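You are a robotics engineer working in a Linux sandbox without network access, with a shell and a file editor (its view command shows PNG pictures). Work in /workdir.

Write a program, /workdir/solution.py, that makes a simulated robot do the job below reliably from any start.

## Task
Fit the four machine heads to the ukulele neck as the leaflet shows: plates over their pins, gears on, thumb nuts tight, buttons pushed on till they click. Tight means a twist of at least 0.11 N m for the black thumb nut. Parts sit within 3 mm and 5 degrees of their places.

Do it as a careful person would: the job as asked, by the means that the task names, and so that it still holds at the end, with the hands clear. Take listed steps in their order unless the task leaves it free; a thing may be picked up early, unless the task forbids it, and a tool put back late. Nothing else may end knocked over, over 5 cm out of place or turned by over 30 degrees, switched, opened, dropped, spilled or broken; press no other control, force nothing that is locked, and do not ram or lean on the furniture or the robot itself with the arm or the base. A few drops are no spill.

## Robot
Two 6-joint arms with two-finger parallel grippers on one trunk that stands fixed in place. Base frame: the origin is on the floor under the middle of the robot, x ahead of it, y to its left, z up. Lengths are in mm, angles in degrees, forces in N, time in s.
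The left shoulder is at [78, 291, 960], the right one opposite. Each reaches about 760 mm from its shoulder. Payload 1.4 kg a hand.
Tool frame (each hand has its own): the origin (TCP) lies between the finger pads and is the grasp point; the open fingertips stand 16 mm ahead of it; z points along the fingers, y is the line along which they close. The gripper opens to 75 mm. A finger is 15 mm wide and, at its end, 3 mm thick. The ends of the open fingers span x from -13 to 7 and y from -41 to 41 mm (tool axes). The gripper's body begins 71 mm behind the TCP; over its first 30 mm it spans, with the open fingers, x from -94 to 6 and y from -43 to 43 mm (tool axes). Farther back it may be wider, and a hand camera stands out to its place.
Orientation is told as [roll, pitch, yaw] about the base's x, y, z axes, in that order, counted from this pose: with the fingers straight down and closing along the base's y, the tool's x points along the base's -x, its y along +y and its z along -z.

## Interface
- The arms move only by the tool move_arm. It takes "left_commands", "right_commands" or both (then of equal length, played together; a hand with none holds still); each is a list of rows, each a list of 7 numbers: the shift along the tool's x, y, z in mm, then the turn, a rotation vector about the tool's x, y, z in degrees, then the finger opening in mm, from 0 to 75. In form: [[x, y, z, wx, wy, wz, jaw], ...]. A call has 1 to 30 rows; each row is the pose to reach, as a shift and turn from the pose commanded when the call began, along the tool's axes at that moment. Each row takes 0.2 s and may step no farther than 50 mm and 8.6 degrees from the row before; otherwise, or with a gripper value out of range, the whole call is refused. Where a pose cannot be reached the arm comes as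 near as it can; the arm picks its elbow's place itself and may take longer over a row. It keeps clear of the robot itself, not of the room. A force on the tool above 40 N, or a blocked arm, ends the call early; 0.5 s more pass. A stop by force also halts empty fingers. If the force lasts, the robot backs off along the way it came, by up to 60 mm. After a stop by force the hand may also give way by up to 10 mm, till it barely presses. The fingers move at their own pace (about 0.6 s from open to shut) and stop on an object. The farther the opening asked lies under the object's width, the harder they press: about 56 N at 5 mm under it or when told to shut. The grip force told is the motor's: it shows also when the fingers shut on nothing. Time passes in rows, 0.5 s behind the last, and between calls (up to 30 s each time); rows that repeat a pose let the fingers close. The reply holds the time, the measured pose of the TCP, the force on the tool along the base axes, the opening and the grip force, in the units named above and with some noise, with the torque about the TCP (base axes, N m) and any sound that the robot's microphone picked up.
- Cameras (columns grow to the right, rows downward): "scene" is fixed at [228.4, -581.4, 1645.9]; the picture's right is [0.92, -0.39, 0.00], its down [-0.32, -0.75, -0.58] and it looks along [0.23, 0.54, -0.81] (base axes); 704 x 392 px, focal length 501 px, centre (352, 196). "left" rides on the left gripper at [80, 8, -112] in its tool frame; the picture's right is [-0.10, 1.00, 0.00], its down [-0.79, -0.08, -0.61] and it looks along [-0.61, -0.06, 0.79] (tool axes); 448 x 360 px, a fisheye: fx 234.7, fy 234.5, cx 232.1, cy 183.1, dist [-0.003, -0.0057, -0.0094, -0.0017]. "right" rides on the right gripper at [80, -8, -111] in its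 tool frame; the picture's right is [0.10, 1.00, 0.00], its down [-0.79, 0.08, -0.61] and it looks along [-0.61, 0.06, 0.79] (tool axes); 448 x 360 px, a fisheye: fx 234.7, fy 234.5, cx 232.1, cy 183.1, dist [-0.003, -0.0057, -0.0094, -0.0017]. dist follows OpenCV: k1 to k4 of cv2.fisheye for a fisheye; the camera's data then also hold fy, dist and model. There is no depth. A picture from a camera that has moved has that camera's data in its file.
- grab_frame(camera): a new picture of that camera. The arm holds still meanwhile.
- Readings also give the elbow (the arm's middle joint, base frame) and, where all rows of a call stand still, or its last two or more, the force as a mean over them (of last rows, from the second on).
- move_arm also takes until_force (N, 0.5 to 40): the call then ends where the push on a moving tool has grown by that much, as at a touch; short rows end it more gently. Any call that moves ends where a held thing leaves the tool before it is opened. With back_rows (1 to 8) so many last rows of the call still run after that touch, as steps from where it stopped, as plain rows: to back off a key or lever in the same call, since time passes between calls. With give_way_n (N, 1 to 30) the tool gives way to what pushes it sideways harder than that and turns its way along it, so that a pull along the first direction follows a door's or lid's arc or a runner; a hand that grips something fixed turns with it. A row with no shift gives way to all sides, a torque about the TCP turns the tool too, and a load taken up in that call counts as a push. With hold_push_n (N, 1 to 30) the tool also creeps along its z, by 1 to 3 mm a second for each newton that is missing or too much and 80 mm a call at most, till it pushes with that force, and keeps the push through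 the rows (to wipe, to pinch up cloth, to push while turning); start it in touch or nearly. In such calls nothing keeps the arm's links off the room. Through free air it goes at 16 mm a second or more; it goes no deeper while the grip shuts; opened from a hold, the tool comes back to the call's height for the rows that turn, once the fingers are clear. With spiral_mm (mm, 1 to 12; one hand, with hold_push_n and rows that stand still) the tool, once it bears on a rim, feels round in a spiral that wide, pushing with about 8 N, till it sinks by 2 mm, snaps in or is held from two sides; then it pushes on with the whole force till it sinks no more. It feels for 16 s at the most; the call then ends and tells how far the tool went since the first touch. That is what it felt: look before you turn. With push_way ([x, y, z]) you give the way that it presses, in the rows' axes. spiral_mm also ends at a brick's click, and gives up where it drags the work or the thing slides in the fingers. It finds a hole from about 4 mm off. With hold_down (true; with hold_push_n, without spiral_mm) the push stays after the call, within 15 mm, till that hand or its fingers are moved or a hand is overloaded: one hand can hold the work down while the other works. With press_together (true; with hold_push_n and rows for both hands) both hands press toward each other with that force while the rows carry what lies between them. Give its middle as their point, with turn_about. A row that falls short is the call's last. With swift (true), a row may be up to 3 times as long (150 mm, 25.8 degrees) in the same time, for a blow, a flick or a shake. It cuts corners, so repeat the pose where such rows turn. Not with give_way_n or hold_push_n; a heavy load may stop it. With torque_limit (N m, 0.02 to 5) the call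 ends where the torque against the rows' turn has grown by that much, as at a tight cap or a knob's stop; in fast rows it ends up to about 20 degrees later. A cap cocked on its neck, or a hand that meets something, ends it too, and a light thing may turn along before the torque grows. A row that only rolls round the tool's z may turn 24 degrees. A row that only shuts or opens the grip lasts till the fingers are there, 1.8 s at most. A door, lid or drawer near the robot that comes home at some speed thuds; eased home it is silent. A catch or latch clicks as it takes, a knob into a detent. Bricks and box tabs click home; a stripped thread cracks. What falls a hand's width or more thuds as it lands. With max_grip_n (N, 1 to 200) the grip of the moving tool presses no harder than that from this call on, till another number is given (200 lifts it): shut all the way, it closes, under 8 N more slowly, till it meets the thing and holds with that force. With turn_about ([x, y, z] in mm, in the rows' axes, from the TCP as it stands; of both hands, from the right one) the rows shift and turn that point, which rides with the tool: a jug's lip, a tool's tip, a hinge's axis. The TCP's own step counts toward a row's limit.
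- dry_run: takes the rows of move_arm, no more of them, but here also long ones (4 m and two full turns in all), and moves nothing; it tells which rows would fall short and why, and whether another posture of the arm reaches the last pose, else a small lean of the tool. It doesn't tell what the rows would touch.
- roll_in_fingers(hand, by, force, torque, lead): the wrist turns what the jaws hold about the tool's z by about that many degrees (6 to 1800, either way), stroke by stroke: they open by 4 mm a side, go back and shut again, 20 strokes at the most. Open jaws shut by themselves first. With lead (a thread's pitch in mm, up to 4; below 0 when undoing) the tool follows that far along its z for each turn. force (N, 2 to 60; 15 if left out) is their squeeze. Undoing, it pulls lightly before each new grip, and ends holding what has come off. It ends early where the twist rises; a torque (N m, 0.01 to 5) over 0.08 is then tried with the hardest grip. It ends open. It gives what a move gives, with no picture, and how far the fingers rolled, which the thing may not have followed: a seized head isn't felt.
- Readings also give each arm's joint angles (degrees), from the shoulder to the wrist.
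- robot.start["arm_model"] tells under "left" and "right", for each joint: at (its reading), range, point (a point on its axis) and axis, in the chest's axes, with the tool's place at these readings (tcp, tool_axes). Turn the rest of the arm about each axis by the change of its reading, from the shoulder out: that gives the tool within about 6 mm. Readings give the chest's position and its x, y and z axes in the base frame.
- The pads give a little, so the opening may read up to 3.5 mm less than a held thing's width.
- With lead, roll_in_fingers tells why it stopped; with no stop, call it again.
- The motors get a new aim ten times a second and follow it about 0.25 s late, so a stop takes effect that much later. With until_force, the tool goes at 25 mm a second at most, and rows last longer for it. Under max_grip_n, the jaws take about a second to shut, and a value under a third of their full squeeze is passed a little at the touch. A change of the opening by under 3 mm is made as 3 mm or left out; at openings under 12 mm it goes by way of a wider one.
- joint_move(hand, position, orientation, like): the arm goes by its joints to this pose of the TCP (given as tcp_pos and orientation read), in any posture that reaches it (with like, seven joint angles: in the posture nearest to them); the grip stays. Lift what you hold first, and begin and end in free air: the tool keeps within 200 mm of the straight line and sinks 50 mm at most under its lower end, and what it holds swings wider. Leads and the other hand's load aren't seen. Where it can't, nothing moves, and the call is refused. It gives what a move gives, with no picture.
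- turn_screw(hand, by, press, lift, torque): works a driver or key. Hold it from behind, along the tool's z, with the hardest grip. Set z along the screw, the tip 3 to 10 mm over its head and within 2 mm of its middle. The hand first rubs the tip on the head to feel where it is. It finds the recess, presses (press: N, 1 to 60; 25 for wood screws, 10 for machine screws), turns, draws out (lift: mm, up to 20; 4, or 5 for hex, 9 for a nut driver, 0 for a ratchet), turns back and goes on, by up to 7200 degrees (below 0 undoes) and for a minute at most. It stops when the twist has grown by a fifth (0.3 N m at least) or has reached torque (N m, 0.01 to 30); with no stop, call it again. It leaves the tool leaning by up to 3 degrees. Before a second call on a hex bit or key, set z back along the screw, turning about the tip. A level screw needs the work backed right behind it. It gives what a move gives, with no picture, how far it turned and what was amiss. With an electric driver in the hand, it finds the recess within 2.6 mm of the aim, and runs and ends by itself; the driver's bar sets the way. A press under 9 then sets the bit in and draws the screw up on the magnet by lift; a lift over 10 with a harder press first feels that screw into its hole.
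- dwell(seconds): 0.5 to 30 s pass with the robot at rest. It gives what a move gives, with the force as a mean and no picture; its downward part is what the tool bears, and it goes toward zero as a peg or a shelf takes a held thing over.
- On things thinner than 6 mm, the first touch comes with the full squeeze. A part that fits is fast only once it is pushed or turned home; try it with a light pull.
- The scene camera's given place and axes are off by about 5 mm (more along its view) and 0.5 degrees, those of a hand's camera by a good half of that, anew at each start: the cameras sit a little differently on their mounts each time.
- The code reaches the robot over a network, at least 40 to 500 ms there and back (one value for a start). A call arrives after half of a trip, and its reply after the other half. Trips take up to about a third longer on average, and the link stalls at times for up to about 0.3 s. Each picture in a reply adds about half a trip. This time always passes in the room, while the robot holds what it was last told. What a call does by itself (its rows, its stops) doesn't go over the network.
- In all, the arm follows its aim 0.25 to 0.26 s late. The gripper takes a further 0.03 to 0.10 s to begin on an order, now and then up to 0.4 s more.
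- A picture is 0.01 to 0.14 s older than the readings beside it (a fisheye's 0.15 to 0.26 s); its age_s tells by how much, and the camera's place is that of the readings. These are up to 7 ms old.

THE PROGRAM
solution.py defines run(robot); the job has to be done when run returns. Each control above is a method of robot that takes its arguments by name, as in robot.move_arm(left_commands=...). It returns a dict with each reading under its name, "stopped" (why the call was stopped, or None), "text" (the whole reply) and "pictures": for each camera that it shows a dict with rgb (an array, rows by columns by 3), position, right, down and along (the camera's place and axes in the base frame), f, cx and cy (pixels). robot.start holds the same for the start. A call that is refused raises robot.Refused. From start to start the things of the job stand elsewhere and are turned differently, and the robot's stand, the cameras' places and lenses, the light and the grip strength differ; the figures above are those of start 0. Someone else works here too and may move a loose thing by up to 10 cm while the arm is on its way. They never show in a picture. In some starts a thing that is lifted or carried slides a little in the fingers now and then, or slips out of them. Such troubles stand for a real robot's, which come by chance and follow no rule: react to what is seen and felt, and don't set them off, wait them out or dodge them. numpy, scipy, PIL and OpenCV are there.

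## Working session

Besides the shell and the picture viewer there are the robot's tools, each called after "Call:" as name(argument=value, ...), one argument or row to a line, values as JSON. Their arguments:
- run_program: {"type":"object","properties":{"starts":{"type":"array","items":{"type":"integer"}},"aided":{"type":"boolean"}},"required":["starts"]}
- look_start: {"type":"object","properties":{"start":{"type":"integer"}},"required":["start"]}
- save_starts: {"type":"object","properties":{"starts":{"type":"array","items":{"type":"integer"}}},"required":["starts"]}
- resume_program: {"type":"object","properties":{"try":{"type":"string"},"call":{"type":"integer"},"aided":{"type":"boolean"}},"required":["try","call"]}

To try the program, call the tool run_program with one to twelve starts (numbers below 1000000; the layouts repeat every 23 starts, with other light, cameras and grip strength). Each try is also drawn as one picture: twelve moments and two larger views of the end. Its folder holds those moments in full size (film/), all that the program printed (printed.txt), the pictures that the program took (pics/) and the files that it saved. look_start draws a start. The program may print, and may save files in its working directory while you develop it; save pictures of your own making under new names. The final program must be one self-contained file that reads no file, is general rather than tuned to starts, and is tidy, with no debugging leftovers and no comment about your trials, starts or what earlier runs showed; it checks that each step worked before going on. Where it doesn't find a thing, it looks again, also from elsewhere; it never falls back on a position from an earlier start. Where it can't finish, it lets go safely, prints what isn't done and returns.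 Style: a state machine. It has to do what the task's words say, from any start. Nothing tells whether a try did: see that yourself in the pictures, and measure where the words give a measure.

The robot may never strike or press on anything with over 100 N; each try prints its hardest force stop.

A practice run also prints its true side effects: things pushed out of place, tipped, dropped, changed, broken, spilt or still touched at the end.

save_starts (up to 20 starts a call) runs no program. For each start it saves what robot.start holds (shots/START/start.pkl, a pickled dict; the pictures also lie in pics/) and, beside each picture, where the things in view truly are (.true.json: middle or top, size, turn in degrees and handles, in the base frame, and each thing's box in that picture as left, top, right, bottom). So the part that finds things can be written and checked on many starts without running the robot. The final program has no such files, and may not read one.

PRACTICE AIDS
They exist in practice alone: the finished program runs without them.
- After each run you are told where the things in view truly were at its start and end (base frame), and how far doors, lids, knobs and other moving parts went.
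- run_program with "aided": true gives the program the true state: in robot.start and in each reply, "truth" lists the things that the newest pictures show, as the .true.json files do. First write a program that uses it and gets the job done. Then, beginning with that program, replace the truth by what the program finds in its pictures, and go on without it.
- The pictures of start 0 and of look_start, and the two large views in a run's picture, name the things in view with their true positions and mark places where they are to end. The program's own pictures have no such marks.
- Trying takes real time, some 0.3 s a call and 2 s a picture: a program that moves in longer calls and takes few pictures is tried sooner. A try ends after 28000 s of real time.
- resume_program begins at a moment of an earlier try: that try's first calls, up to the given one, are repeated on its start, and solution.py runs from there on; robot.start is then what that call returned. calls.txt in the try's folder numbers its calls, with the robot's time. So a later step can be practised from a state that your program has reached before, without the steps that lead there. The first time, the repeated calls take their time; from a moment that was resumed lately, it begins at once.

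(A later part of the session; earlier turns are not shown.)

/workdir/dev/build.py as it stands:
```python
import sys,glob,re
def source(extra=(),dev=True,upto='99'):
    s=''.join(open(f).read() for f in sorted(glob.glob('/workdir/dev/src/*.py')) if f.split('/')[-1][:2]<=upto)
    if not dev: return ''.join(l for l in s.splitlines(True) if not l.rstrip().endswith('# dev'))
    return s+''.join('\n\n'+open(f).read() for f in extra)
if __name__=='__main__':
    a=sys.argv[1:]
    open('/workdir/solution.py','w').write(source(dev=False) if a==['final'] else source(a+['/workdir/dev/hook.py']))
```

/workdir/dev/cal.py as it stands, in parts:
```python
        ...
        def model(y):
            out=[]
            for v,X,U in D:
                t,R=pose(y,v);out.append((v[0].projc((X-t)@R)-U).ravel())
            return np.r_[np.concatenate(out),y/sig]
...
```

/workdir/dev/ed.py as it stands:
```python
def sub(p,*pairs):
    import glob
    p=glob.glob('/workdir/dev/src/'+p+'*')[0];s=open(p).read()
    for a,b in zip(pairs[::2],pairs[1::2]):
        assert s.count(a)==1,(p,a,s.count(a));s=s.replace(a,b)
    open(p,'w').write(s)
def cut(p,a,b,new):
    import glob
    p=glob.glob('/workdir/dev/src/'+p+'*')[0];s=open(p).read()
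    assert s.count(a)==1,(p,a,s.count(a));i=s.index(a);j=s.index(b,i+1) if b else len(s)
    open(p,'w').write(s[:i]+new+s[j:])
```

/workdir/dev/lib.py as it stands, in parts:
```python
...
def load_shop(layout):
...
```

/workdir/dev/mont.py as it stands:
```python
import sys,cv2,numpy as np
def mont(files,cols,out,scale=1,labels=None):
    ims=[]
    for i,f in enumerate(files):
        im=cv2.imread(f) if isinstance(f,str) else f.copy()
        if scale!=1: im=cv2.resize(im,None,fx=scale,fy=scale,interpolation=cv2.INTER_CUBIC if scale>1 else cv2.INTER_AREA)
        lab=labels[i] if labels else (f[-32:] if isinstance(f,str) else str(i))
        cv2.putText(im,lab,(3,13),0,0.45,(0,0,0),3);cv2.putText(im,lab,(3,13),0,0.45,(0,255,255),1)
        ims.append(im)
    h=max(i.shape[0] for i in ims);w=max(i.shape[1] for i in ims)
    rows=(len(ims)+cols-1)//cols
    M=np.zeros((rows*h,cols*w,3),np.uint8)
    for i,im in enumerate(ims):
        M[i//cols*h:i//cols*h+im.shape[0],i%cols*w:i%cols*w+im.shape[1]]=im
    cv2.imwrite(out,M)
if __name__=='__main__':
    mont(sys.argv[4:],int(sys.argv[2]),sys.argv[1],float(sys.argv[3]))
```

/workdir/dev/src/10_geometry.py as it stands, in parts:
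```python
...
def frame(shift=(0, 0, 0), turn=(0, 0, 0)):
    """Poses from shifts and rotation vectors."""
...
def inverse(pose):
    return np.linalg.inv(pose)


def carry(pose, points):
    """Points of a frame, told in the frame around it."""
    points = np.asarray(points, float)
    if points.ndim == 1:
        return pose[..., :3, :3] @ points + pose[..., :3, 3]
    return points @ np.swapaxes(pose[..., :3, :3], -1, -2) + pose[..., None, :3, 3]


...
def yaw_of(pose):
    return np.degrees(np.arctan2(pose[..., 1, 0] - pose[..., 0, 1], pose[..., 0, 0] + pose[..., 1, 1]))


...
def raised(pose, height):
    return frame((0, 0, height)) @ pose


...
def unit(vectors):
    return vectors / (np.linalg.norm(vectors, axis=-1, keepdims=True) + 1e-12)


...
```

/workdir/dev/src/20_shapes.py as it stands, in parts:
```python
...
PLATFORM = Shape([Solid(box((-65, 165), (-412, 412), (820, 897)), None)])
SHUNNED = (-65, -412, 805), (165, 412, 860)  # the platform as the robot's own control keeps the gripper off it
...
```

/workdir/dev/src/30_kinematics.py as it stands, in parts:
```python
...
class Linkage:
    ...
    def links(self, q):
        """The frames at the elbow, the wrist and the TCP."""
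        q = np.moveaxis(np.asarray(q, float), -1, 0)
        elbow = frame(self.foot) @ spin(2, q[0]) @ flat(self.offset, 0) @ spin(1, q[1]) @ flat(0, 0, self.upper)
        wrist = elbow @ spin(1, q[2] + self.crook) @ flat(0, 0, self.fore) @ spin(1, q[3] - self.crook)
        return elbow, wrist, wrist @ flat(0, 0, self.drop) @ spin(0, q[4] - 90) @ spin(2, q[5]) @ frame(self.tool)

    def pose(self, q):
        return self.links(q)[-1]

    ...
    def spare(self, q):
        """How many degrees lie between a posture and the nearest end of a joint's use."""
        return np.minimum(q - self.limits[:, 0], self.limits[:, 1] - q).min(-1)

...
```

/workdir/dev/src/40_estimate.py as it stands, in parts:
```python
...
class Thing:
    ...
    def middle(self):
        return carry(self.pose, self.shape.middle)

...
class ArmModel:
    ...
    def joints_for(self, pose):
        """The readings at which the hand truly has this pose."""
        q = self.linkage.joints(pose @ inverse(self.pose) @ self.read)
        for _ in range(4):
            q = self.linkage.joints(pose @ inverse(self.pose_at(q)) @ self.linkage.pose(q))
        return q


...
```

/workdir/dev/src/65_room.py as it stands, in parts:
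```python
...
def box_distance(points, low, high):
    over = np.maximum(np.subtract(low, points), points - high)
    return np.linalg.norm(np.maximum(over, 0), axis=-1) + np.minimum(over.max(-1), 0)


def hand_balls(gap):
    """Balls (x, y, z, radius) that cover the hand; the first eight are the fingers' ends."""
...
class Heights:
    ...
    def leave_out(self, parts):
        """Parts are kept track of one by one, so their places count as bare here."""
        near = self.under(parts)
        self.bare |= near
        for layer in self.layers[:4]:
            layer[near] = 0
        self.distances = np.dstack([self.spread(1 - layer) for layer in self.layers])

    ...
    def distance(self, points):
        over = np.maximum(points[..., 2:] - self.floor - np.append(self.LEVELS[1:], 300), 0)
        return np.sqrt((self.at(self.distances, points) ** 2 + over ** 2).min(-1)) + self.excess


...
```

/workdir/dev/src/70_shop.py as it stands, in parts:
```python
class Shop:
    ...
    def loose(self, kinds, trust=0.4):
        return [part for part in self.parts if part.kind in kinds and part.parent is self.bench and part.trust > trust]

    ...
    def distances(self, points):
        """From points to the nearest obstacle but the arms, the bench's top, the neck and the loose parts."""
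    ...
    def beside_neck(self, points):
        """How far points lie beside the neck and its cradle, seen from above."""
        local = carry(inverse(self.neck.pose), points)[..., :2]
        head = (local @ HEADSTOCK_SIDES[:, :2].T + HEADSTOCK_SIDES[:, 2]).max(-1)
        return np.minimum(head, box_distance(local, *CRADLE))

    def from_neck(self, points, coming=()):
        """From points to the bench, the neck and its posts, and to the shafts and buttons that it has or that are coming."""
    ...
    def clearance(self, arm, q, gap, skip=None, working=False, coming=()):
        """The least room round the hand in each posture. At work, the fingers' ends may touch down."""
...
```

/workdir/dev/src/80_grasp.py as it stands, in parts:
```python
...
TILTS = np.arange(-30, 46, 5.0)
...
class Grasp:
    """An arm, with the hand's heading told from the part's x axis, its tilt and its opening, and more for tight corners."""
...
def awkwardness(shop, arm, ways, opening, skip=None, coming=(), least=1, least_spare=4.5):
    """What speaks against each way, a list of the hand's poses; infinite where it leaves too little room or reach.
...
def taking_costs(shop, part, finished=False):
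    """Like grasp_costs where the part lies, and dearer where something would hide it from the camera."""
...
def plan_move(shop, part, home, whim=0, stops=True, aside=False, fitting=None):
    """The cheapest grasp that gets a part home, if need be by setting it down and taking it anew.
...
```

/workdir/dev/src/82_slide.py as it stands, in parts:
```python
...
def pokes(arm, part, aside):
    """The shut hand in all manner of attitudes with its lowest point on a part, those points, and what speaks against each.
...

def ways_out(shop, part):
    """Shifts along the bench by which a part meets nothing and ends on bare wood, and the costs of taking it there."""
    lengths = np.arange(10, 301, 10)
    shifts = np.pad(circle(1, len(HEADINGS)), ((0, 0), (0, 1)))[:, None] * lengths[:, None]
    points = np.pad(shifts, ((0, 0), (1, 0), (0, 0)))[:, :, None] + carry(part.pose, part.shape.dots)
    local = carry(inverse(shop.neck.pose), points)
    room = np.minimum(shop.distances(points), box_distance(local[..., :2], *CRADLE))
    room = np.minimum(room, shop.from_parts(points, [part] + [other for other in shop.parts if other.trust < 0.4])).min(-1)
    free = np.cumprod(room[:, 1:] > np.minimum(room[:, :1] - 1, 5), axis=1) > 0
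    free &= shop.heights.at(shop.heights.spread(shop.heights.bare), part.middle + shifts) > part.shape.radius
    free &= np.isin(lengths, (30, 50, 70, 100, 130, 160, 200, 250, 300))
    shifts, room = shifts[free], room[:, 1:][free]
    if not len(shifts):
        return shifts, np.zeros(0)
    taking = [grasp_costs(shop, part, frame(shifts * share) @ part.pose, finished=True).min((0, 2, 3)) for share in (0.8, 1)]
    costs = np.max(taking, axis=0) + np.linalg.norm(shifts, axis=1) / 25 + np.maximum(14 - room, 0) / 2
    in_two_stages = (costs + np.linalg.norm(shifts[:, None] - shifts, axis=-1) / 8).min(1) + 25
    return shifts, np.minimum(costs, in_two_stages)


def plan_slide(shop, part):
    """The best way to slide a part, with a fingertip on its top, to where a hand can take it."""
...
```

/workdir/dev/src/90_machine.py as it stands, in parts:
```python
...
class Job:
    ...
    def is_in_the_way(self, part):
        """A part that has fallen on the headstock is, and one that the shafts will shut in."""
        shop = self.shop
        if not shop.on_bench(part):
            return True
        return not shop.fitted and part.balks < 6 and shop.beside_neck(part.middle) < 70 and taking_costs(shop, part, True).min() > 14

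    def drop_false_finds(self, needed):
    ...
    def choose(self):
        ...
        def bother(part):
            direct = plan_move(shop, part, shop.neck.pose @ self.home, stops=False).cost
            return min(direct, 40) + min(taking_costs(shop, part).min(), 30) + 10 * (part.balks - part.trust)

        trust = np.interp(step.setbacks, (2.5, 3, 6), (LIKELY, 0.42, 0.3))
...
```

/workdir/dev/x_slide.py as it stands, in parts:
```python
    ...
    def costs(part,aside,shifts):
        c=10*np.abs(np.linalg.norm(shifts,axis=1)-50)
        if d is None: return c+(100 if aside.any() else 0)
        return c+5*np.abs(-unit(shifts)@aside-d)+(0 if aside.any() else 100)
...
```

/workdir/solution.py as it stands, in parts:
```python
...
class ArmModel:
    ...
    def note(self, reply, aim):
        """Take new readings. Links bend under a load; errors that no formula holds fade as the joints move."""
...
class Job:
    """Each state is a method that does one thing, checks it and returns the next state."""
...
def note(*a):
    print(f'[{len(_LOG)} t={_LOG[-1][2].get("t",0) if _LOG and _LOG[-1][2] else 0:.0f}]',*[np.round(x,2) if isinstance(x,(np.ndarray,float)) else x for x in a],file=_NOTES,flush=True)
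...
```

View /workdir/out/m.png

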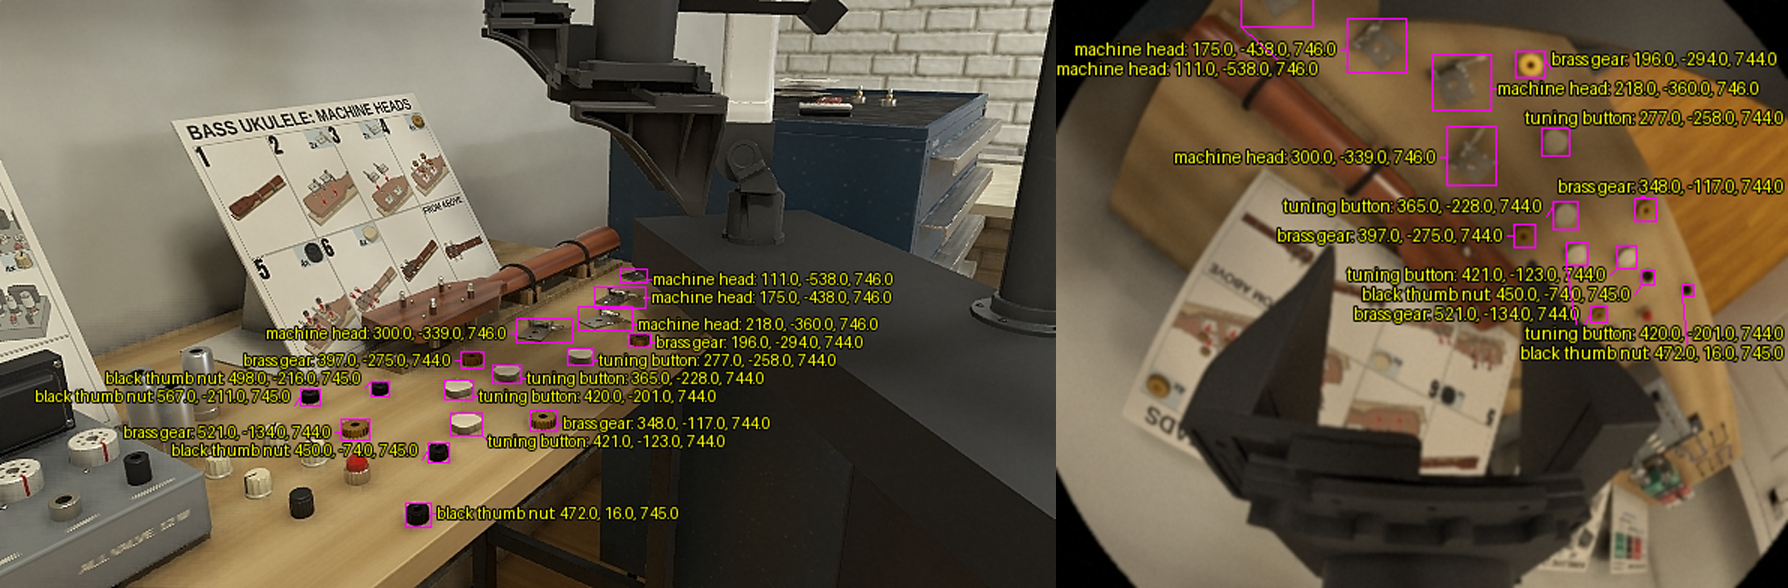

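```bash
cd /workdir && cat > dev/t51.py <<'EOF'
from lib import *
for L in (114,):
    shop=load_shop(L);arm=shop.arms[1]
    for part in sorted(shop.loose(['plate'],.55),key=lambda p:p.middle[1])[:2]:
        shop.heights.leave_out([part]);print(part.middle,yaw_of(part.pose))
        for turn in (0,180):
          for tilt in TILTS[::1]:
            out=[]
            for rise in (0,35,58):
                hand=Grasp(arm,turn,tilt,18).pose(part,rise)
                b=hand_balls(18);p=carry(hand,b[:,:3]);cart=((p[:,0]+p[:,1]+545)/2**.5-b[:,3])
                q=arm.model.joints_for(hand);el,wr,_=arm.linkage.links(q)
                out.append([arm.linkage.spare(q),cart.min(),(shop.heights.distance(p)-b[:,3]).min(),(box_distance(p,PLATFORM.corners.min(0),PLATFORM.corners.max(0))-8-b[:,3]).min(),box_distance(carry(hand,(-30,0,-50)),*SHUNNED)-68,(shop.from_neck(p)-b[:,3])[8:].min(),shop.distances(wr[:3,3][None])[0]-50,(wr[0,3]+wr[1,3]+545)/2**.5,shop.clearance(arm,q,18,part,True)])
            print(turn,tilt,'spare cart map plat shun neck wristmap wristcart all',np.min(out,0).round().astype(int))
EOF
timeout 250 python3 dev/t51.py
```

```text
[  99.55 -537.81  748.07] -65.95924199757827
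0 -30.0 spare cart map plat shun neck wristmap wristcart all [ 18 -30 -40 103 127 -15 -38  -2 -50]
0 -25.0 spare cart map plat shun neck wristmap wristcart all [ 23 -28 -40  90 123 -14 -44   5 -50]
0 -20.0 spare cart map plat shun neck wristmap wristcart all [ 29 -27 -40  78 120 -15 -50  13 -50]
0 -15.0 spare cart map plat shun neck wristmap wristcart all [ 34 -24 -40  66 116 -16 -50  20 -50]
0 -10.0 spare cart map plat shun neck wristmap wristcart all [ 40 -22 -40  54 111 -13 -50  29 -50]
0 -5.0 spare cart map plat shun neck wristmap wristcart all [ 45 -19 -40  43 107  -8 -50  37 -50]
0 0.0 spare cart map plat shun neck wristmap wristcart all [ 47 -16 -37  32 102  -2 -46  46 -46]
0 5.0 spare cart map plat shun neck wristmap wristcart all [ 41 -13 -22  22  97   4 -28  54 -28]
0 10.0 spare cart map plat shun neck wristmap wristcart all [ 36 -10 -17  13  92   7  -6  63 -17]
0 15.0 spare cart map plat shun neck wristmap wristcart all [ 31  -7 -17   4  87  12  15  72 -17]
0 20.0 spare cart map plat shun neck wristmap wristcart all [ 26  -3 -17  -3  82  17  23  82 -17]
0 25.0 spare cart map plat shun neck wristmap wristcart all [ 21   1 -12 -10  77  22  33  91 -12]
0 30.0 spare cart map plat shun neck wristmap wristcart all [ 17   4  -5 -16  71  25  43 100 -16]
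0 35.0 spare cart map plat shun neck wristmap wristcart all [ 12   8   1 -21  66  24  39 109 -21]
0 40.0 spare cart map plat shun neck wristmap wristcart all [  8  12   6 -25  61  23  24 118 -25]
0 45.0 spare cart map plat shun neck wristmap wristcart all [  4  16  11 -28  56  18   9 127 -28]
180 -30.0 spare cart map plat shun neck wristmap wristcart all [-29  29  11 -22  24  13  -7 129 -22]
180 -25.0 spare cart map plat shun neck wristmap wristcart all [-30  24  -2 -11  27  17   7 120 -11]
180 -20.0 spare cart map plat shun neck wristmap wristcart all [-31  19 -15   2  31  21  22 111 -15]
180 -15.0 spare cart map plat shun neck wristmap wristcart all [-33  15 -24  15  35  24  38 102 -24]
180 -10.0 spare cart map plat shun neck wristmap wristcart all [-34  10 -24  21  39  28  37  93 -24]
180 -5.0 spare cart map plat shun neck wristmap wristcart all [-36   6 -24  28  44  28  27  84 -24]
180 0.0 spare cart map plat shun neck wristmap wristcart all [-37   1 -24  35  48  28  18  75 -24]
180 5.0 spare cart map plat shun neck wristmap wristcart all [-39  -2 -24  43  53  28  11  66 -24]
180 10.0 spare cart map plat shun neck wristmap wristcart all [-40  -6 -24  51  58  28  -6  57 -24]
180 15.0 spare cart map plat shun neck wristmap wristcart all [-41  -9 -24  59  63  25 -25  49 -25]
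180 20.0 spare cart map plat shun neck wristmap wristcart all [-43 -12 -24  66  68  21 -47  40 -47]
180 25.0 spare cart map plat shun neck wristmap wristcart all [-44 -15 -31  74  74  17 -50  32 -50]
180 30.0 spare cart map plat shun neck wristmap wristcart all [-45 -17 -40  82  79  13 -50  24 -50]
180 35.0 spare cart map plat shun neck wristmap wristcart all [-47 -19 -40  90  84  10 -50  16 -50]
180 40.0 spare cart map plat shun neck wristmap wristcart all [-48 -21 -40  99  89   5 -50   9 -50]
180 45.0 spare cart map plat shun neck wristmap wristcart all [-49 -22 -40 107  95   1 -47   2 -50]
[ 167.48 -439.    748.07] -48.13954793967344
0 -30.0 spare cart map plat shun neck wristmap wristcart all [ 27 124 -17   9  27 -34  60 171 -34]
0 -25.0 spare cart map plat shun neck wristmap wristcart all [ 31 124 -17  -2  24 -25  51 172 -25]
0 -20.0 spare cart map plat shun neck wristmap wristcart all [ 36 124 -17 -12  20 -20  42 173 -20]
0 -15.0 spare cart map plat shun neck wristmap wristcart all [ 40 124 -17 -23  16 -14  38 174 -23]
0 -10.0 spare cart map plat shun neck wristmap wristcart all [ 40 125 -13 -32  12  -9  39 176 -32]
0 -5.0 spare cart map plat shun neck wristmap wristcart all [ 35 125  -4 -41   7  -5  42 177 -41]
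0 0.0 spare cart map plat shun neck wristmap wristcart all [ 30 126   7 -48   3   2  58 179 -48]
0 5.0 spare cart map plat shun neck wristmap wristcart all [ 25 126  14 -56  -2   9  64 180 -56]
0 10.0 spare cart map plat shun neck wristmap wristcart all [ 20 127  17 -64  -7  16  57 182 -64]
0 15.0 spare cart map plat shun neck wristmap wristcart all [ 15 127  26 -67 -11  24  52 184 -67]
0 20.0 spare cart map plat shun neck wristmap wristcart all [ 11 128  35 -57 -16  27  47 186 -57]
0 25.0 spare cart map plat shun neck wristmap wristcart all [  6 128  45 -60 -20  26  42 188 -60]
0 30.0 spare cart map plat shun neck wristmap wristcart all [  1 129  56 -70 -25  25  36 191 -70]
0 35.0 spare cart map plat shun neck wristmap wristcart all [ -4 129  65 -61 -29  24  27 193 -61]
0 40.0 spare cart map plat shun neck wristmap wristcart all [ -9 130  74 -68 -33  23  17 197 -68]
0 45.0 spare cart map plat shun neck wristmap wristcart all [-13 131  83 -54 -37  18   6 200 -54]
180 -30.0 spare cart map plat shun neck wristmap wristcart all [-40 133  92 -69 -63  13  -8 201 -91]
180 -25.0 spare cart map plat shun neck wristmap wristcart all [-39 133  82 -68 -61  17   4 196 -75]
180 -20.0 spare cart map plat shun neck wristmap wristcart all [-41 132  72 -61 -58  21  16 193 -61]
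180 -15.0 spare cart map plat shun neck wristmap wristcart all [-43 132  62 -62 -55  24  25 190 -62]
180 -10.0 spare cart map plat shun neck wristmap wristcart all [-44 131  52 -54 -51  28  34 187 -54]
180 -5.0 spare cart map plat shun neck wristmap wristcart all [-46 131  41 -51 -47  28  40 185 -51]
180 0.0 spare cart map plat shun neck wristmap wristcart all [-47 130  30 -53 -43  28  45 183 -53]
180 5.0 spare cart map plat shun neck wristmap wristcart all [-48 130  21 -50 -39  28  51 181 -50]
180 10.0 spare cart map plat shun neck wristmap wristcart all [-49 130  13 -43 -35  28  58 179 -43]
180 15.0 spare cart map plat shun neck wristmap wristcart all [-50 129   8 -36 -31  27  66 177 -36]
180 20.0 spare cart map plat shun neck wristmap wristcart all [-51 129   2 -29 -27  25  54 176 -29]
180 25.0 spare cart map plat shun neck wristmap wristcart all [-52 128   4 -21 -23  15  42 175 -23]
180 30.0 spare cart map plat shun neck wristmap wristcart all [-52 128   7 -14 -18   4  39 174 -18]
180 35.0 spare cart map plat shun neck wristmap wristcart all [-53 127  12  -7 -14  -4  38 173 -14]
180 40.0 spare cart map plat shun neck wristmap wristcart all [-53 127  15   0  -9  -6  39 172  -9]
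180 45.0 spare cart map plat shun neck wristmap wristcart all [-54 127  14   8  -4  -3  51 171  -4]
```

```bash
cd /workdir && python3 - <<'EOF'
import sys;sys.path.insert(0,'dev')
from ed import *
sub('90','''        return not shop.fitted and part.balks < 6 and shop.beside_neck(part.middle) < 70 and taking_costs(shop, part, True).min() > 14
''','''        is_near = shop.beside_neck(part.middle) < 70 and np.linalg.norm(part.middle - shop.neck.pose[:3, 3]) < 220
        return is_near and not shop.fitted and part.balks < 6 and taking_costs(shop, part, True).min() > 14
''','''            direct = plan_move(shop, part, shop.neck.pose @ self.home, stops=False).cost
            return min(direct, 40) + min(taking_costs(shop, part).min(), 30) + 10 * (part.balks - part.trust)
''','''            direct, taking = plan_move(shop, part, shop.neck.pose @ self.home, stops=False).cost, taking_costs(shop, part).min()
            if taking > 30:
                taking = 30 + min(plan_slide(shop, part).cost, 90) / 4
            return min(direct, 40) + taking + 10 * (part.balks - part.trust)
''')
EOF
python3 dev/build.py; (timeout 280 python3 dev/mock.py 114 > /tmp/m114.txt 2>&1 &  timeout 280 python3 dev/mock.py 14 > /tmp/m14.txt 2>&1; wait); cut -c1-800 /tmp/m114.txt; cut -c1-800 /tmp/m14.txt
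```

```text
LAYOUT 114
gearaside [ 395 -280] r-10via:18/5 | rise 30 | plate0 [ 297 -342] r15:8/5 | rise 40 | SLIDE [ 213. -361.  748.] 10.0 [61. 35.  0.] [0. 0. 0.] | rise 20 | plate1 [ 274 -326] r5:6/2 | SLIDE [ 167. -439.  748.] 60.0 [92. 92.  0.] [ 4. -4.  0.] | SLIDE [ 167. -439.  748.] 60.0 [92. 92.  0.] [ 4. -4.  0.] | rise 60 | SLIDE [ 259. -347.  748.] 9.0 [21. 21.  0.] [0. 0. 0.] | rise 10 | plate2 [ 281 -326] r5via:16/3 | rise 10 | plate2 [ 318 -180] r10:6/2 | excess 21 | plate3 [ 100 -538] r10via:19/6 | plate3 [ 471 -171] r10:6/2 | gear0 [ 522 -141] r10:6/2 | gear1 [ 350 -119] r10:5/2 | gear2 [390 -84] r10:6/2 | gear3 [ 193 -294] r-30via:22/22 | gear3 [ 312 -219] r10:5/2 | nut0 [453 -78] r10:5/2 | S nut1 [ 498 -223] r10:5/2 | S nut2 [ 567 -219] r10:5/3 | S nut3 [477  13] r15:5/3 | S button0 [ 420 -205
sim 2182 cpu 150
LAYOUT 14
PUSH AT 1 [  0. 100.   0.  38.] 32.0 | LEAFLET [ 86. -35. -50.   0.  -0.   6.] | gearaside [ 394 -277] r-5via:17/5 | rise 30 | plate0 [ 295 -339] r10:8/5 | rise 30 | SLIDE [ 214. -359.  746.] 10.0 [50.  0.  0.] [0. 0. 0.] | rise 30 | plate1 [ 264 -359] r10:7/3 | rise 10 | SLIDE [ 170. -435.  746.] 38.0 [113. 113.   0.] [ 4. -4.  0.] | SLIDE [ 170. -435.  746.] 38.0 [113. 113.   0.] [ 4. -4.  0.] | rise 60 | plate2 [ 283 -322] r10via:16/3 | rise 30 | plate2 [ 468 -165] r10:7/3 | excess 21 | plate3 [ 103 -536] r10via:19/6 | plate3 [ 468 -165] r10:6/2 | gear0 [ 520 -137] r10:6/2 | gear1 [ 348 -118] r10:5/2 | gear2 [387 -81] r10:6/2 | gear3 [ 191 -295] r-28via:25/25 | gear3 [ 309 -213] r10:5/2 | nut0 [ 496 -219] r10:5/2 | S nut1 [ 565 -215] r10:5/3 | S nut2 [476  14] r15:5/3 | S nut3 [451 -76]
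sim 2195 cpu 148
```

```bash
cd /workdir && cat > dev/t52.py <<'EOF'
from lib import *
for L in (114,14):
    shop=load_shop(L);arm=shop.arms[1]
    plates=sorted(shop.loose(['plate'],.55),key=lambda p:p.middle[1]);part=plates[0]
    shop.heights.leave_out(plates)
    for p in plates[1:]: shop.parts.remove(p)
    for ex in (0,7,14):
        shop.heights.excess=ex
        shifts,onward=ways_out(shop,part);o=np.argsort(onward)[:6]
        print(L,ex,len(shifts),np.c_[shifts[o,:2],onward[o]].round().tolist())
        hands,toes,taste=pokes(arm,part,np.zeros(3))
        for name,ways in (('at',[hands]),('raised',[hands,raised(hands,22)])):
            c=awkwardness(shop,arm,ways,0,part,least=-1)+taste;print('  ',name,np.isfinite(c).sum(),c.min().round(1),hands[c.argmin()][:3,2].round(2),hands[c.argmin()][:3,0].round(2))
        if np.isfinite(c).any():
            ok=hands[np.isfinite(c)]
            for s in (0,20,40,60,80,100,130,160,200,250):
                sh=frame(s*unit(np.array([160,190,0.])))
                a=awkwardness(shop,arm,[sh@ok],0,part,least=-1);b=awkwardness(shop,arm,[sh@hands],0,part,least=-1)
                print('    ',s,np.isfinite(a).sum(),np.isfinite(b).sum(),b.min().round(1),end=';')
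            print()
EOF
timeout 250 python3 dev/t52.py
```

```text
114 0 22 [[29.0, 8.0, inf], [26.0, 15.0, inf], [21.0, 21.0, inf], [92.0, 92.0, inf], [177.0, 177.0, inf], [212.0, 212.0, inf]]
   at 162 3.9 [ 0.21 -0.27 -0.94] [-0.97  0.06 -0.24]
   raised 152 3.9 [ 0.21 -0.27 -0.94] [-0.97  0.06 -0.24]
     0 152 162 2.5;     20 108 216 2.2;     40 78 278 2.2;     60 39 319 2.1;     80 9 306 2.1;     100 1 234 2.2;     130 1 169 3.1;     160 1 216 2.1;     200 2 347 2.1;     250 8 535 2.1;
114 7 22 [[29.0, 8.0, inf], [26.0, 15.0, inf], [21.0, 21.0, inf], [92.0, 92.0, inf], [177.0, 177.0, inf], [212.0, 212.0, inf]]
   at 205 3.6 [-0.27 -0.22 -0.94] [ 0.94  0.14 -0.3 ]
   raised 191 3.6 [-0.27 -0.22 -0.94] [ 0.94  0.14 -0.3 ]
     0 191 205 2.3;     20 142 268 2.2;     40 105 333 2.1;     60 59 369 2.1;     80 21 348 2.1;     100 2 276 2.1;     130 2 185 3.0;     160 1 217 2.1;     200 2 347 2.1;     250 9 535 2.1;
114 14 22 [[29.0, 8.0, inf], [26.0, 15.0, inf], [21.0, 21.0, inf], [92.0, 92.0, inf], [177.0, 177.0, inf], [212.0, 212.0, inf]]
   at 273 3.3 [-0.3  -0.09 -0.95] [ 0.93  0.18 -0.31]
   raised 257 3.3 [-0.3  -0.09 -0.95] [ 0.93  0.18 -0.31]
     0 257 273 2.1;     20 197 327 2.1;     40 156 395 2.1;     60 101 422 2.1;     80 42 396 2.1;     100 8 308 2.1;     130 4 203 3.0;     160 5 218 2.1;     200 4 347 2.1;     250 12 535 2.1;
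14 0 22 [[29.0, 8.0, inf], [26.0, 15.0, inf], [21.0, 21.0, inf], [92.0, 92.0, inf], [141.0, 141.0, inf], [212.0, 212.0, inf]]
   at 143 3.9 [ 0.22 -0.26 -0.94] [-0.97  0.04 -0.24]
   raised 135 3.9 [ 0.22 -0.26 -0.94] [-0.97  0.04 -0.24]
     0 135 143 2.2;     20 91 197 2.1;     40 62 267 2.1;     60 34 300 2.1;     80 10 288 2.1;     100 1 227 2.1;     130 2 184 3.0;     160 4 239 2.1;     200 6 371 2.1;     250 9 545 2.1;
14 7 23 [[29.0, 8.0, inf], [26.0, 15.0, inf], [21.0, 21.0, inf], [92.0, 92.0, inf], [141.0, 141.0, inf], [212.0, 212.0, inf]]
   at 190 3.7 [ 0.2  -0.2  -0.96] [-0.97  0.05 -0.22]
   raised 181 3.7 [ 0.2  -0.2  -0.96] [-0.97  0.05 -0.22]
     0 181 190 2.2;     20 132 249 2.1;     40 93 318 2.1;     60 56 350 2.1;     80 20 331 2.1;     100 5 267 2.1;     130 5 202 3.0;     160 7 241 2.1;     200 8 371 2.1;     250 10 545 2.1;
14 14 23 [[29.0, 8.0, inf], [26.0, 15.0, inf], [21.0, 21.0, inf], [92.0, 92.0, inf], [141.0, 141.0, inf], [212.0, 212.0, inf]]
   at 243 3.6 [-0.12 -0.2  -0.97] [ 0.99 -0.12 -0.09]
   raised 230 3.6 [-0.12 -0.2  -0.97] [ 0.99 -0.12 -0.09]
     0 230 243 2.1;     20 178 307 2.1;     40 129 371 2.1;     60 84 402 2.1;     80 35 376 2.1;     100 9 297 2.1;     130 6 214 3.0;     160 10 241 2.1;     200 12 371 2.1;     250 15 545 2.1;
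```

```bash
cd /workdir && python3 - <<'EOF'
import sys;sys.path.insert(0,'dev')
from ed import *
sub('82','''def ways_out(shop, part):
    """Shifts along the bench by which a part meets nothing and ends on bare wood, and the costs of taking it there."""
    lengths = np.arange(10, 301, 10)
''','''def ways_out(shop, part, via=(0, 0, 0)):
    """Shifts along the bench by which a part meets nothing and ends on bare wood, and the costs of taking it there.

    Where no straight way leads to a place to take it, the costs are those of going on round a bend."""
    lengths, pose = np.arange(10, 301, 10), frame(via) @ part.pose
''','''[:, :, None] + carry(part.pose, part.shape.dots)
    local = carry(inverse(shop.neck.pose), points)
''','''[:, :, None] + carry(pose, part.shape.dots)
    local = carry(inverse(shop.neck.pose), points)
''','''part.middle + shifts) > part.shape.radius''','''part.middle + via + shifts) > part.shape.radius''',
'''frame(shifts * share) @ part.pose, finished''','''frame(shifts * share) @ pose, finished''',
'''    in_two_stages = (costs''','''    if np.isinf(costs.min()) and not np.any(via):
        return shifts, np.array([ways_out(shop, part, shift)[1].min(initial=np.inf) for shift in shifts]) + np.maximum(14 - room, 0) / 2 + 10
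    in_two_stages = (costs''')
EOF
python3 dev/build.py; (timeout 400 python3 dev/mock.py 114 > /tmp/m114.txt 2>&1 &  timeout 400 python3 dev/mock.py 14 > /tmp/m14.txt 2>&1; wait); cut -c1-900 /tmp/m114.txt; cut -c1-900 /tmp/m14.txt
```

```text
LAYOUT 114
gearaside [ 395 -280] r-10via:18/5 | rise 30 | plate0 [ 297 -342] r15:8/5 | rise 40 | SLIDE [ 213. -361.  748.] 10.0 [61. 35.  0.] [0. 0. 0.] | rise 20 | plate1 [ 274 -326] r5:6/2 | SLIDE [ 167. -439.  748.] 60.0 [92. 92.  0.] [ 4. -4.  0.] | SLIDE [ 167. -439.  748.] 60.0 [92. 92.  0.] [ 4. -4.  0.] | rise 60 | SLIDE [ 259. -347.  748.] 9.0 [21. 21.  0.] [0. 0. 0.] | rise 10 | plate2 [ 281 -326] r5via:16/3 | rise 10 | plate2 [ 318 -180] r10:6/2 | SLIDE [ 100. -538.  748.] 30.0 [21. 21.  0.] [0. 0. 0.] | SLIDE [ 100. -538.  748.] 30.0 [21. 21.  0.] [0. 0. 0.] | rise 10 | SLIDE [ 121. -517.  748.] 70.0 [71. 71.  0.] [6. 0. 0.] | SLIDE [ 191. -446.  748.] 16.0 [92. 92.  0.] [0. 0. 0.] | rise 60 | plate3 [ 283 -354] r15via:17/4 | plate3 [ 471 -171] r10:7/3 | gear0 [ 522 -141] r10:6/2 | gear1 [ 350 -119] r10:5/2 | gear2 [390 -84] r10:6/2 | gear3 [ 193 -294] r-30via:22/22 | gear3 [ 312 -219] 
sim 2290 cpu 283
LAYOUT 14
PUSH AT 1 [  0. 100.   0.  38.] 32.0 | LEAFLET [ 86. -35. -50.   0.  -0.   6.] | gearaside [ 394 -277] r-5via:17/5 | rise 30 | plate0 [ 295 -339] r10:8/5 | rise 30 | SLIDE [ 214. -359.  746.] 10.0 [50.  0.  0.] [0. 0. 0.] | rise 30 | plate1 [ 264 -359] r10:7/3 | rise 10 | SLIDE [ 170. -435.  746.] 38.0 [113. 113.   0.] [ 4. -4.  0.] | SLIDE [ 170. -435.  746.] 38.0 [113. 113.   0.] [ 4. -4.  0.] | rise 60 | plate2 [ 283 -322] r10via:16/3 | rise 30 | plate2 [ 468 -165] r10:7/3 | SLIDE [ 103. -536.  746.] 30.0 [21. 21.  0.] [0. 0. 0.] | SLIDE [ 103. -536.  746.] 30.0 [21. 21.  0.] [0. 0. 0.] | rise 10 | SLIDE [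 124. -514.  746.] 64.0 [141. 141.   0.] [4. 4. 0.] | plate3 [ 266 -373] r10via:16/3 | rise 30 | plate3 [ 468 -165] r10:7/3 | gear0 [ 520 -137] r10:6/2 | gear1 [ 348 -118] r10:5/2 | gear2 [387 -81] r10:6/2 | gear3 [ 191 -295] r-28via:25/25 | gear3 [ 309 -213] r10:5/2 | nut0 [ 496 -21
sim 2282 cpu 271
```

```bash
cd /workdir && cat dev/x_guard.py; cat > dev/x_pocket.py <<'EOF'
class _Cut(BaseException): pass
_n=[0];_at=Job.after_trouble
def _after(s,state):
    _n[0]+=1
    if _n[0]>7: raise _Cut()
    return _at(s,state)
Job.after_trouble=_after
_br=Job.bring
def bring(s):
    if s.step.seat==3: raise _Cut()
    return _br(s)
Job.bring=bring
_r=Job.run
def _run(s):
    try: _r(s)
    except _Cut: print('cut')
Job.run=_run
EOF
python3 dev/build.py dev/x_pocket.py; tail -30 solution.py | head -5; cp -r dev/src bak/src_046
```

```text
_after=Job.after_trouble;_choose=Job.choose
def _guard(self):
    t=_LOG[-1][2].get('t',0)
    return getattr(self,'n',0)>8 or t>4200
def after_trouble(self,state):
    self.n=getattr(self,'n',0)+1
    return self.report if _guard(self) else _after(self,state)
def choose(self):
    return self.finish if _guard(self) else _choose(self)
Job.after_trouble=after_trouble;Job.choose=choose

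import pickle as _pickle, traceback as _tb, time as _time
_LOG=[];_NOTES=open('notes.txt','w')
def note(*a):
    print(f'[{len(_LOG)} t={_LOG[-1][2].get("t",0) if _LOG and _LOG[-1][2] else 0:.0f}]',*[np.round(x,2) if isinstance(x,(np.ndarray,float)) else x for x in a],file=_NOTES,flush=True)
```

Call:
run_program(
  starts=[37,83],
  aided=true,
)

```text
start 37: the program ran to its end; ended at 967 s after 265 calls; force stops 0; side effects: mh head2 is still touched; picture: runs/046_start37/film.png
truly, at the start (base frame, mm): machine head middle [300.0, -339.0, 746.0], turned -124.0 degrees; brass gear middle [397.0, -275.0, 744.0], turned -161.0 degrees; machine head middle [218.0, -360.0, 746.0], turned -155.0 degrees; brass gear middle [521.0, -134.0, 744.0], turned -135.0 degrees; machine head middle [175.0, -438.0, 746.0], turned -135.0 degrees; brass gear middle [348.0, -117.0, 744.0], turned -73.0 degrees; machine head middle [111.0, -538.0, 746.0], turned -154.0 degrees; brass gear middle [196.0, -294.0, 744.0], turned -133.0 degrees; black thumb nut middle [567.0, -211.0, 745.0], turned 21.0 degrees; tuning button middle [421.0, -123.0, 744.0], turned -145.0 degrees; black thumb nut middle [450.0, -74.0, 745.0], turned 66.0 degrees; tuning button middle [420.0, -201.0, 744.0], turned -157.0 degrees; black thumb nut middle [498.0, -216.0, 745.0], turned 177.0 degrees; tuning button middle [365.0, -228.0, 744.0], turned -124.0 degrees; black thumb nut middle [472.0, 16.0, 745.0], turned -28.0 degrees; tuning button middle [277.0, -258.0, 744.0], turned -115.0 degrees
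truly, at the end (base frame, mm): machine head middle [426.0, -295.0, 797.0], turned -135.0 degrees; brass gear middle [391.0, -79.0, 744.0], turned -115.0 degrees; machine head middle [378.0, -343.0, 797.0], turned -135.0 degrees; brass gear middle [521.0, -134.0, 744.0], turned -135.0 degrees; machine head middle [467.0, -167.0, 776.0], turned 17.0 degrees; brass gear middle [348.0, -117.0, 744.0], turned -73.0 degrees; machine head middle [477.0, -343.0, 797.0], turned 44.0 degrees; brass gear middle [196.0, -294.0, 744.0], turned -133.0 degrees; black thumb nut middle [567.0, -211.0, 745.0], turned 21.0 degrees; tuning button middle [421.0, -123.0, 744.0], turned -145.0 degrees; black thumb nut middle [465.0, -25.0, 745.0], turned 76.0 degrees; tuning button middle [420.0, -201.0, 744.0], turned -157.0 degrees; black thumb nut middle [498.0, -216.0, 745.0], turned 177.0 degrees; tuning button middle [365.0, -228.0, 744.0], turned -124.0 degrees; black thumb nut middle [472.0, 16.0, 745.0], turned -28.0 degrees; tuning button middle [277.0, -258.0, 744.0], turned -115.0 degrees
pick: the brass gear has gone
cut
cpu 303

start 83: the program ran to its end; ended at 965 s after 309 calls; force stops 0; side effects: mh head3 is still touched; picture: runs/046_start83/film.png
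truly, at the start (base frame, mm): machine head middle [300.0, -339.0, 746.0], turned -124.0 degrees; brass gear middle [397.0, -275.0, 744.0], turned -161.0 degrees; machine head middle [218.0, -360.0, 746.0], turned -155.0 degrees; brass gear middle [521.0, -134.0, 744.0], turned -135.0 degrees; machine head middle [175.0, -438.0, 746.0], turned -135.0 degrees; brass gear middle [348.0, -117.0, 744.0], turned -73.0 degrees; machine head middle [111.0, -538.0, 746.0], turned -154.0 degrees; brass gear middle [196.0, -294.0, 744.0], turned -133.0 degrees; black thumb nut middle [567.0, -211.0, 745.0], turned 21.0 degrees; tuning button middle [421.0, -123.0, 744.0], turned -145.0 degrees; black thumb nut middle [450.0, -74.0, 745.0], turned 66.0 degrees; tuning button middle [420.0, -201.0, 744.0], turned -157.0 degrees; black thumb nut middle [498.0, -216.0, 745.0], turned 177.0 degrees; tuning button middle [365.0, -228.0, 744.0], turned -124.0 degrees; black thumb nut middle [472.0, 16.0, 745.0], turned -28.0 degrees; tuning button middle [277.0, -258.0, 744.0], turned -115.0 degrees
truly, at the end (base frame, mm): machine head middle [426.0, -295.0, 797.0], turned -135.0 degrees; brass gear middle [400.0, -79.0, 744.0], turned -107.0 degrees; machine head middle [378.0, -343.0, 797.0], turned -135.0 degrees; brass gear middle [521.0, -134.0, 744.0], turned -135.0 degrees; machine head middle [477.0, -343.0, 797.0], turned 45.0 degrees; brass gear middle [348.0, -117.0, 744.0], turned -73.0 degrees; machine head middle [302.0, -193.0, 779.0], turned -163.0 degrees; brass gear middle [196.0, -294.0, 744.0], turned -133.0 degrees; black thumb nut middle [567.0, -211.0, 745.0], turned 21.0 degrees; tuning button middle [421.0, -123.0, 744.0], turned -145.0 degrees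; black thumb nut middle [450.0, -74.0, 745.0], turned 66.0 degrees; tuning button middle [420.0, -201.0, 744.0], turned -157.0 degrees; black thumb nut middle [498.0, -216.0, 745.0], turned 177.0 degrees; tuning button middle [365.0, -228.0, 744.0], turned -124.0 degrees; black thumb nut middle [472.0, 16.0, 745.0], turned -28.0 degrees; tuning button middle [277.0, -258.0, 744.0], turned -115.0 degrees
pick: the brass gear has gone
cut
cpu 222
```

```bash
cd /workdir && python3 dev/build.py final && python3 -m py_compile solution.py && cp solution.py bak/final_047.py && grep -c "# dev\|note(\"" solution.py; grep "PLAN\|TROUBLE\|FOUND\|SLIDE\|excess" runs/046_start37/notes.txt | cut -c1-130
```

```text
0
[63 t=220] PLAN gear aside [ 393.41 -279.74  744.72] right 105.0 -10.0 False 17.41 5.17 [393.   -81.   740.72] 0 0
[70 t=241] TROUBLE the brass gear has gone
[72 t=247] PLAN gear aside [ 394.93 -279.82  748.01] right 315.0 40.0 False 18.73 5.33 [393.   -81.   744.01] 0 0
[89 t=297] PLAN plate 0 [ 296.3  -341.7   749.38] right 0.0 15.0 True 8.52 5.26 [ 431.71 -307.37  793.61] 0 0
[111 t=383] SLIDE [ 212.21 -360.96  749.14] 10.58 [60.62 35.    0.  ] [0. 0. 0.]
[123 t=437] PLAN plate 1 [ 269.47 -327.81  749.08] right 0.0 5.0 True 6.45 2.41 [ 382.45 -355.29  793.39] 0 0
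[143 t=513] SLIDE [ 166.28 -436.33  748.48] 62.14 [91.92 91.92  0.  ] [ 4.45 -4.45  0.  ]
[143 t=513] SLIDE [ 166.28 -436.33  748.48] 62.14 [91.92 91.92  0.  ] [ 4.45 -4.45  0.  ]
[169 t=617] excess 14
[169 t=617] PLAN plate 2 [  98.88 -535.2   748.46] right 0.0 15.0 False 24.42 11.38 [ 464.   -156.75  742.31] 0 0
[186 t=700] PLAN plate 2 [ 467.25 -168.33  748.63] right 180.0 10.0 True 6.31 2.3 [ 464.01 -341.27  792.85] 0 0
[207 t=760] SLIDE [ 256.95 -348.75  748.52] 63.87 [-12.94 -48.3    0.  ] [0. 0. 0.]
[220 t=820] SLIDE [ 245.59 -393.23  748.82] 29.48 [ 65.   112.58   0.  ] [0. 0. 0.]
[238 t=887] PLAN plate 3 [ 309.44 -283.46  748.99] right 0.0 15.0 False 21.56 8.53 [ 464.   -156.75  742.84] 0 0
[255 t=939] PLAN plate 3 [ 468.16 -168.22  748.76] right 180.0 10.0 True 7.38 3.37 [ 414.81 -386.7   792.94] 0 0
```

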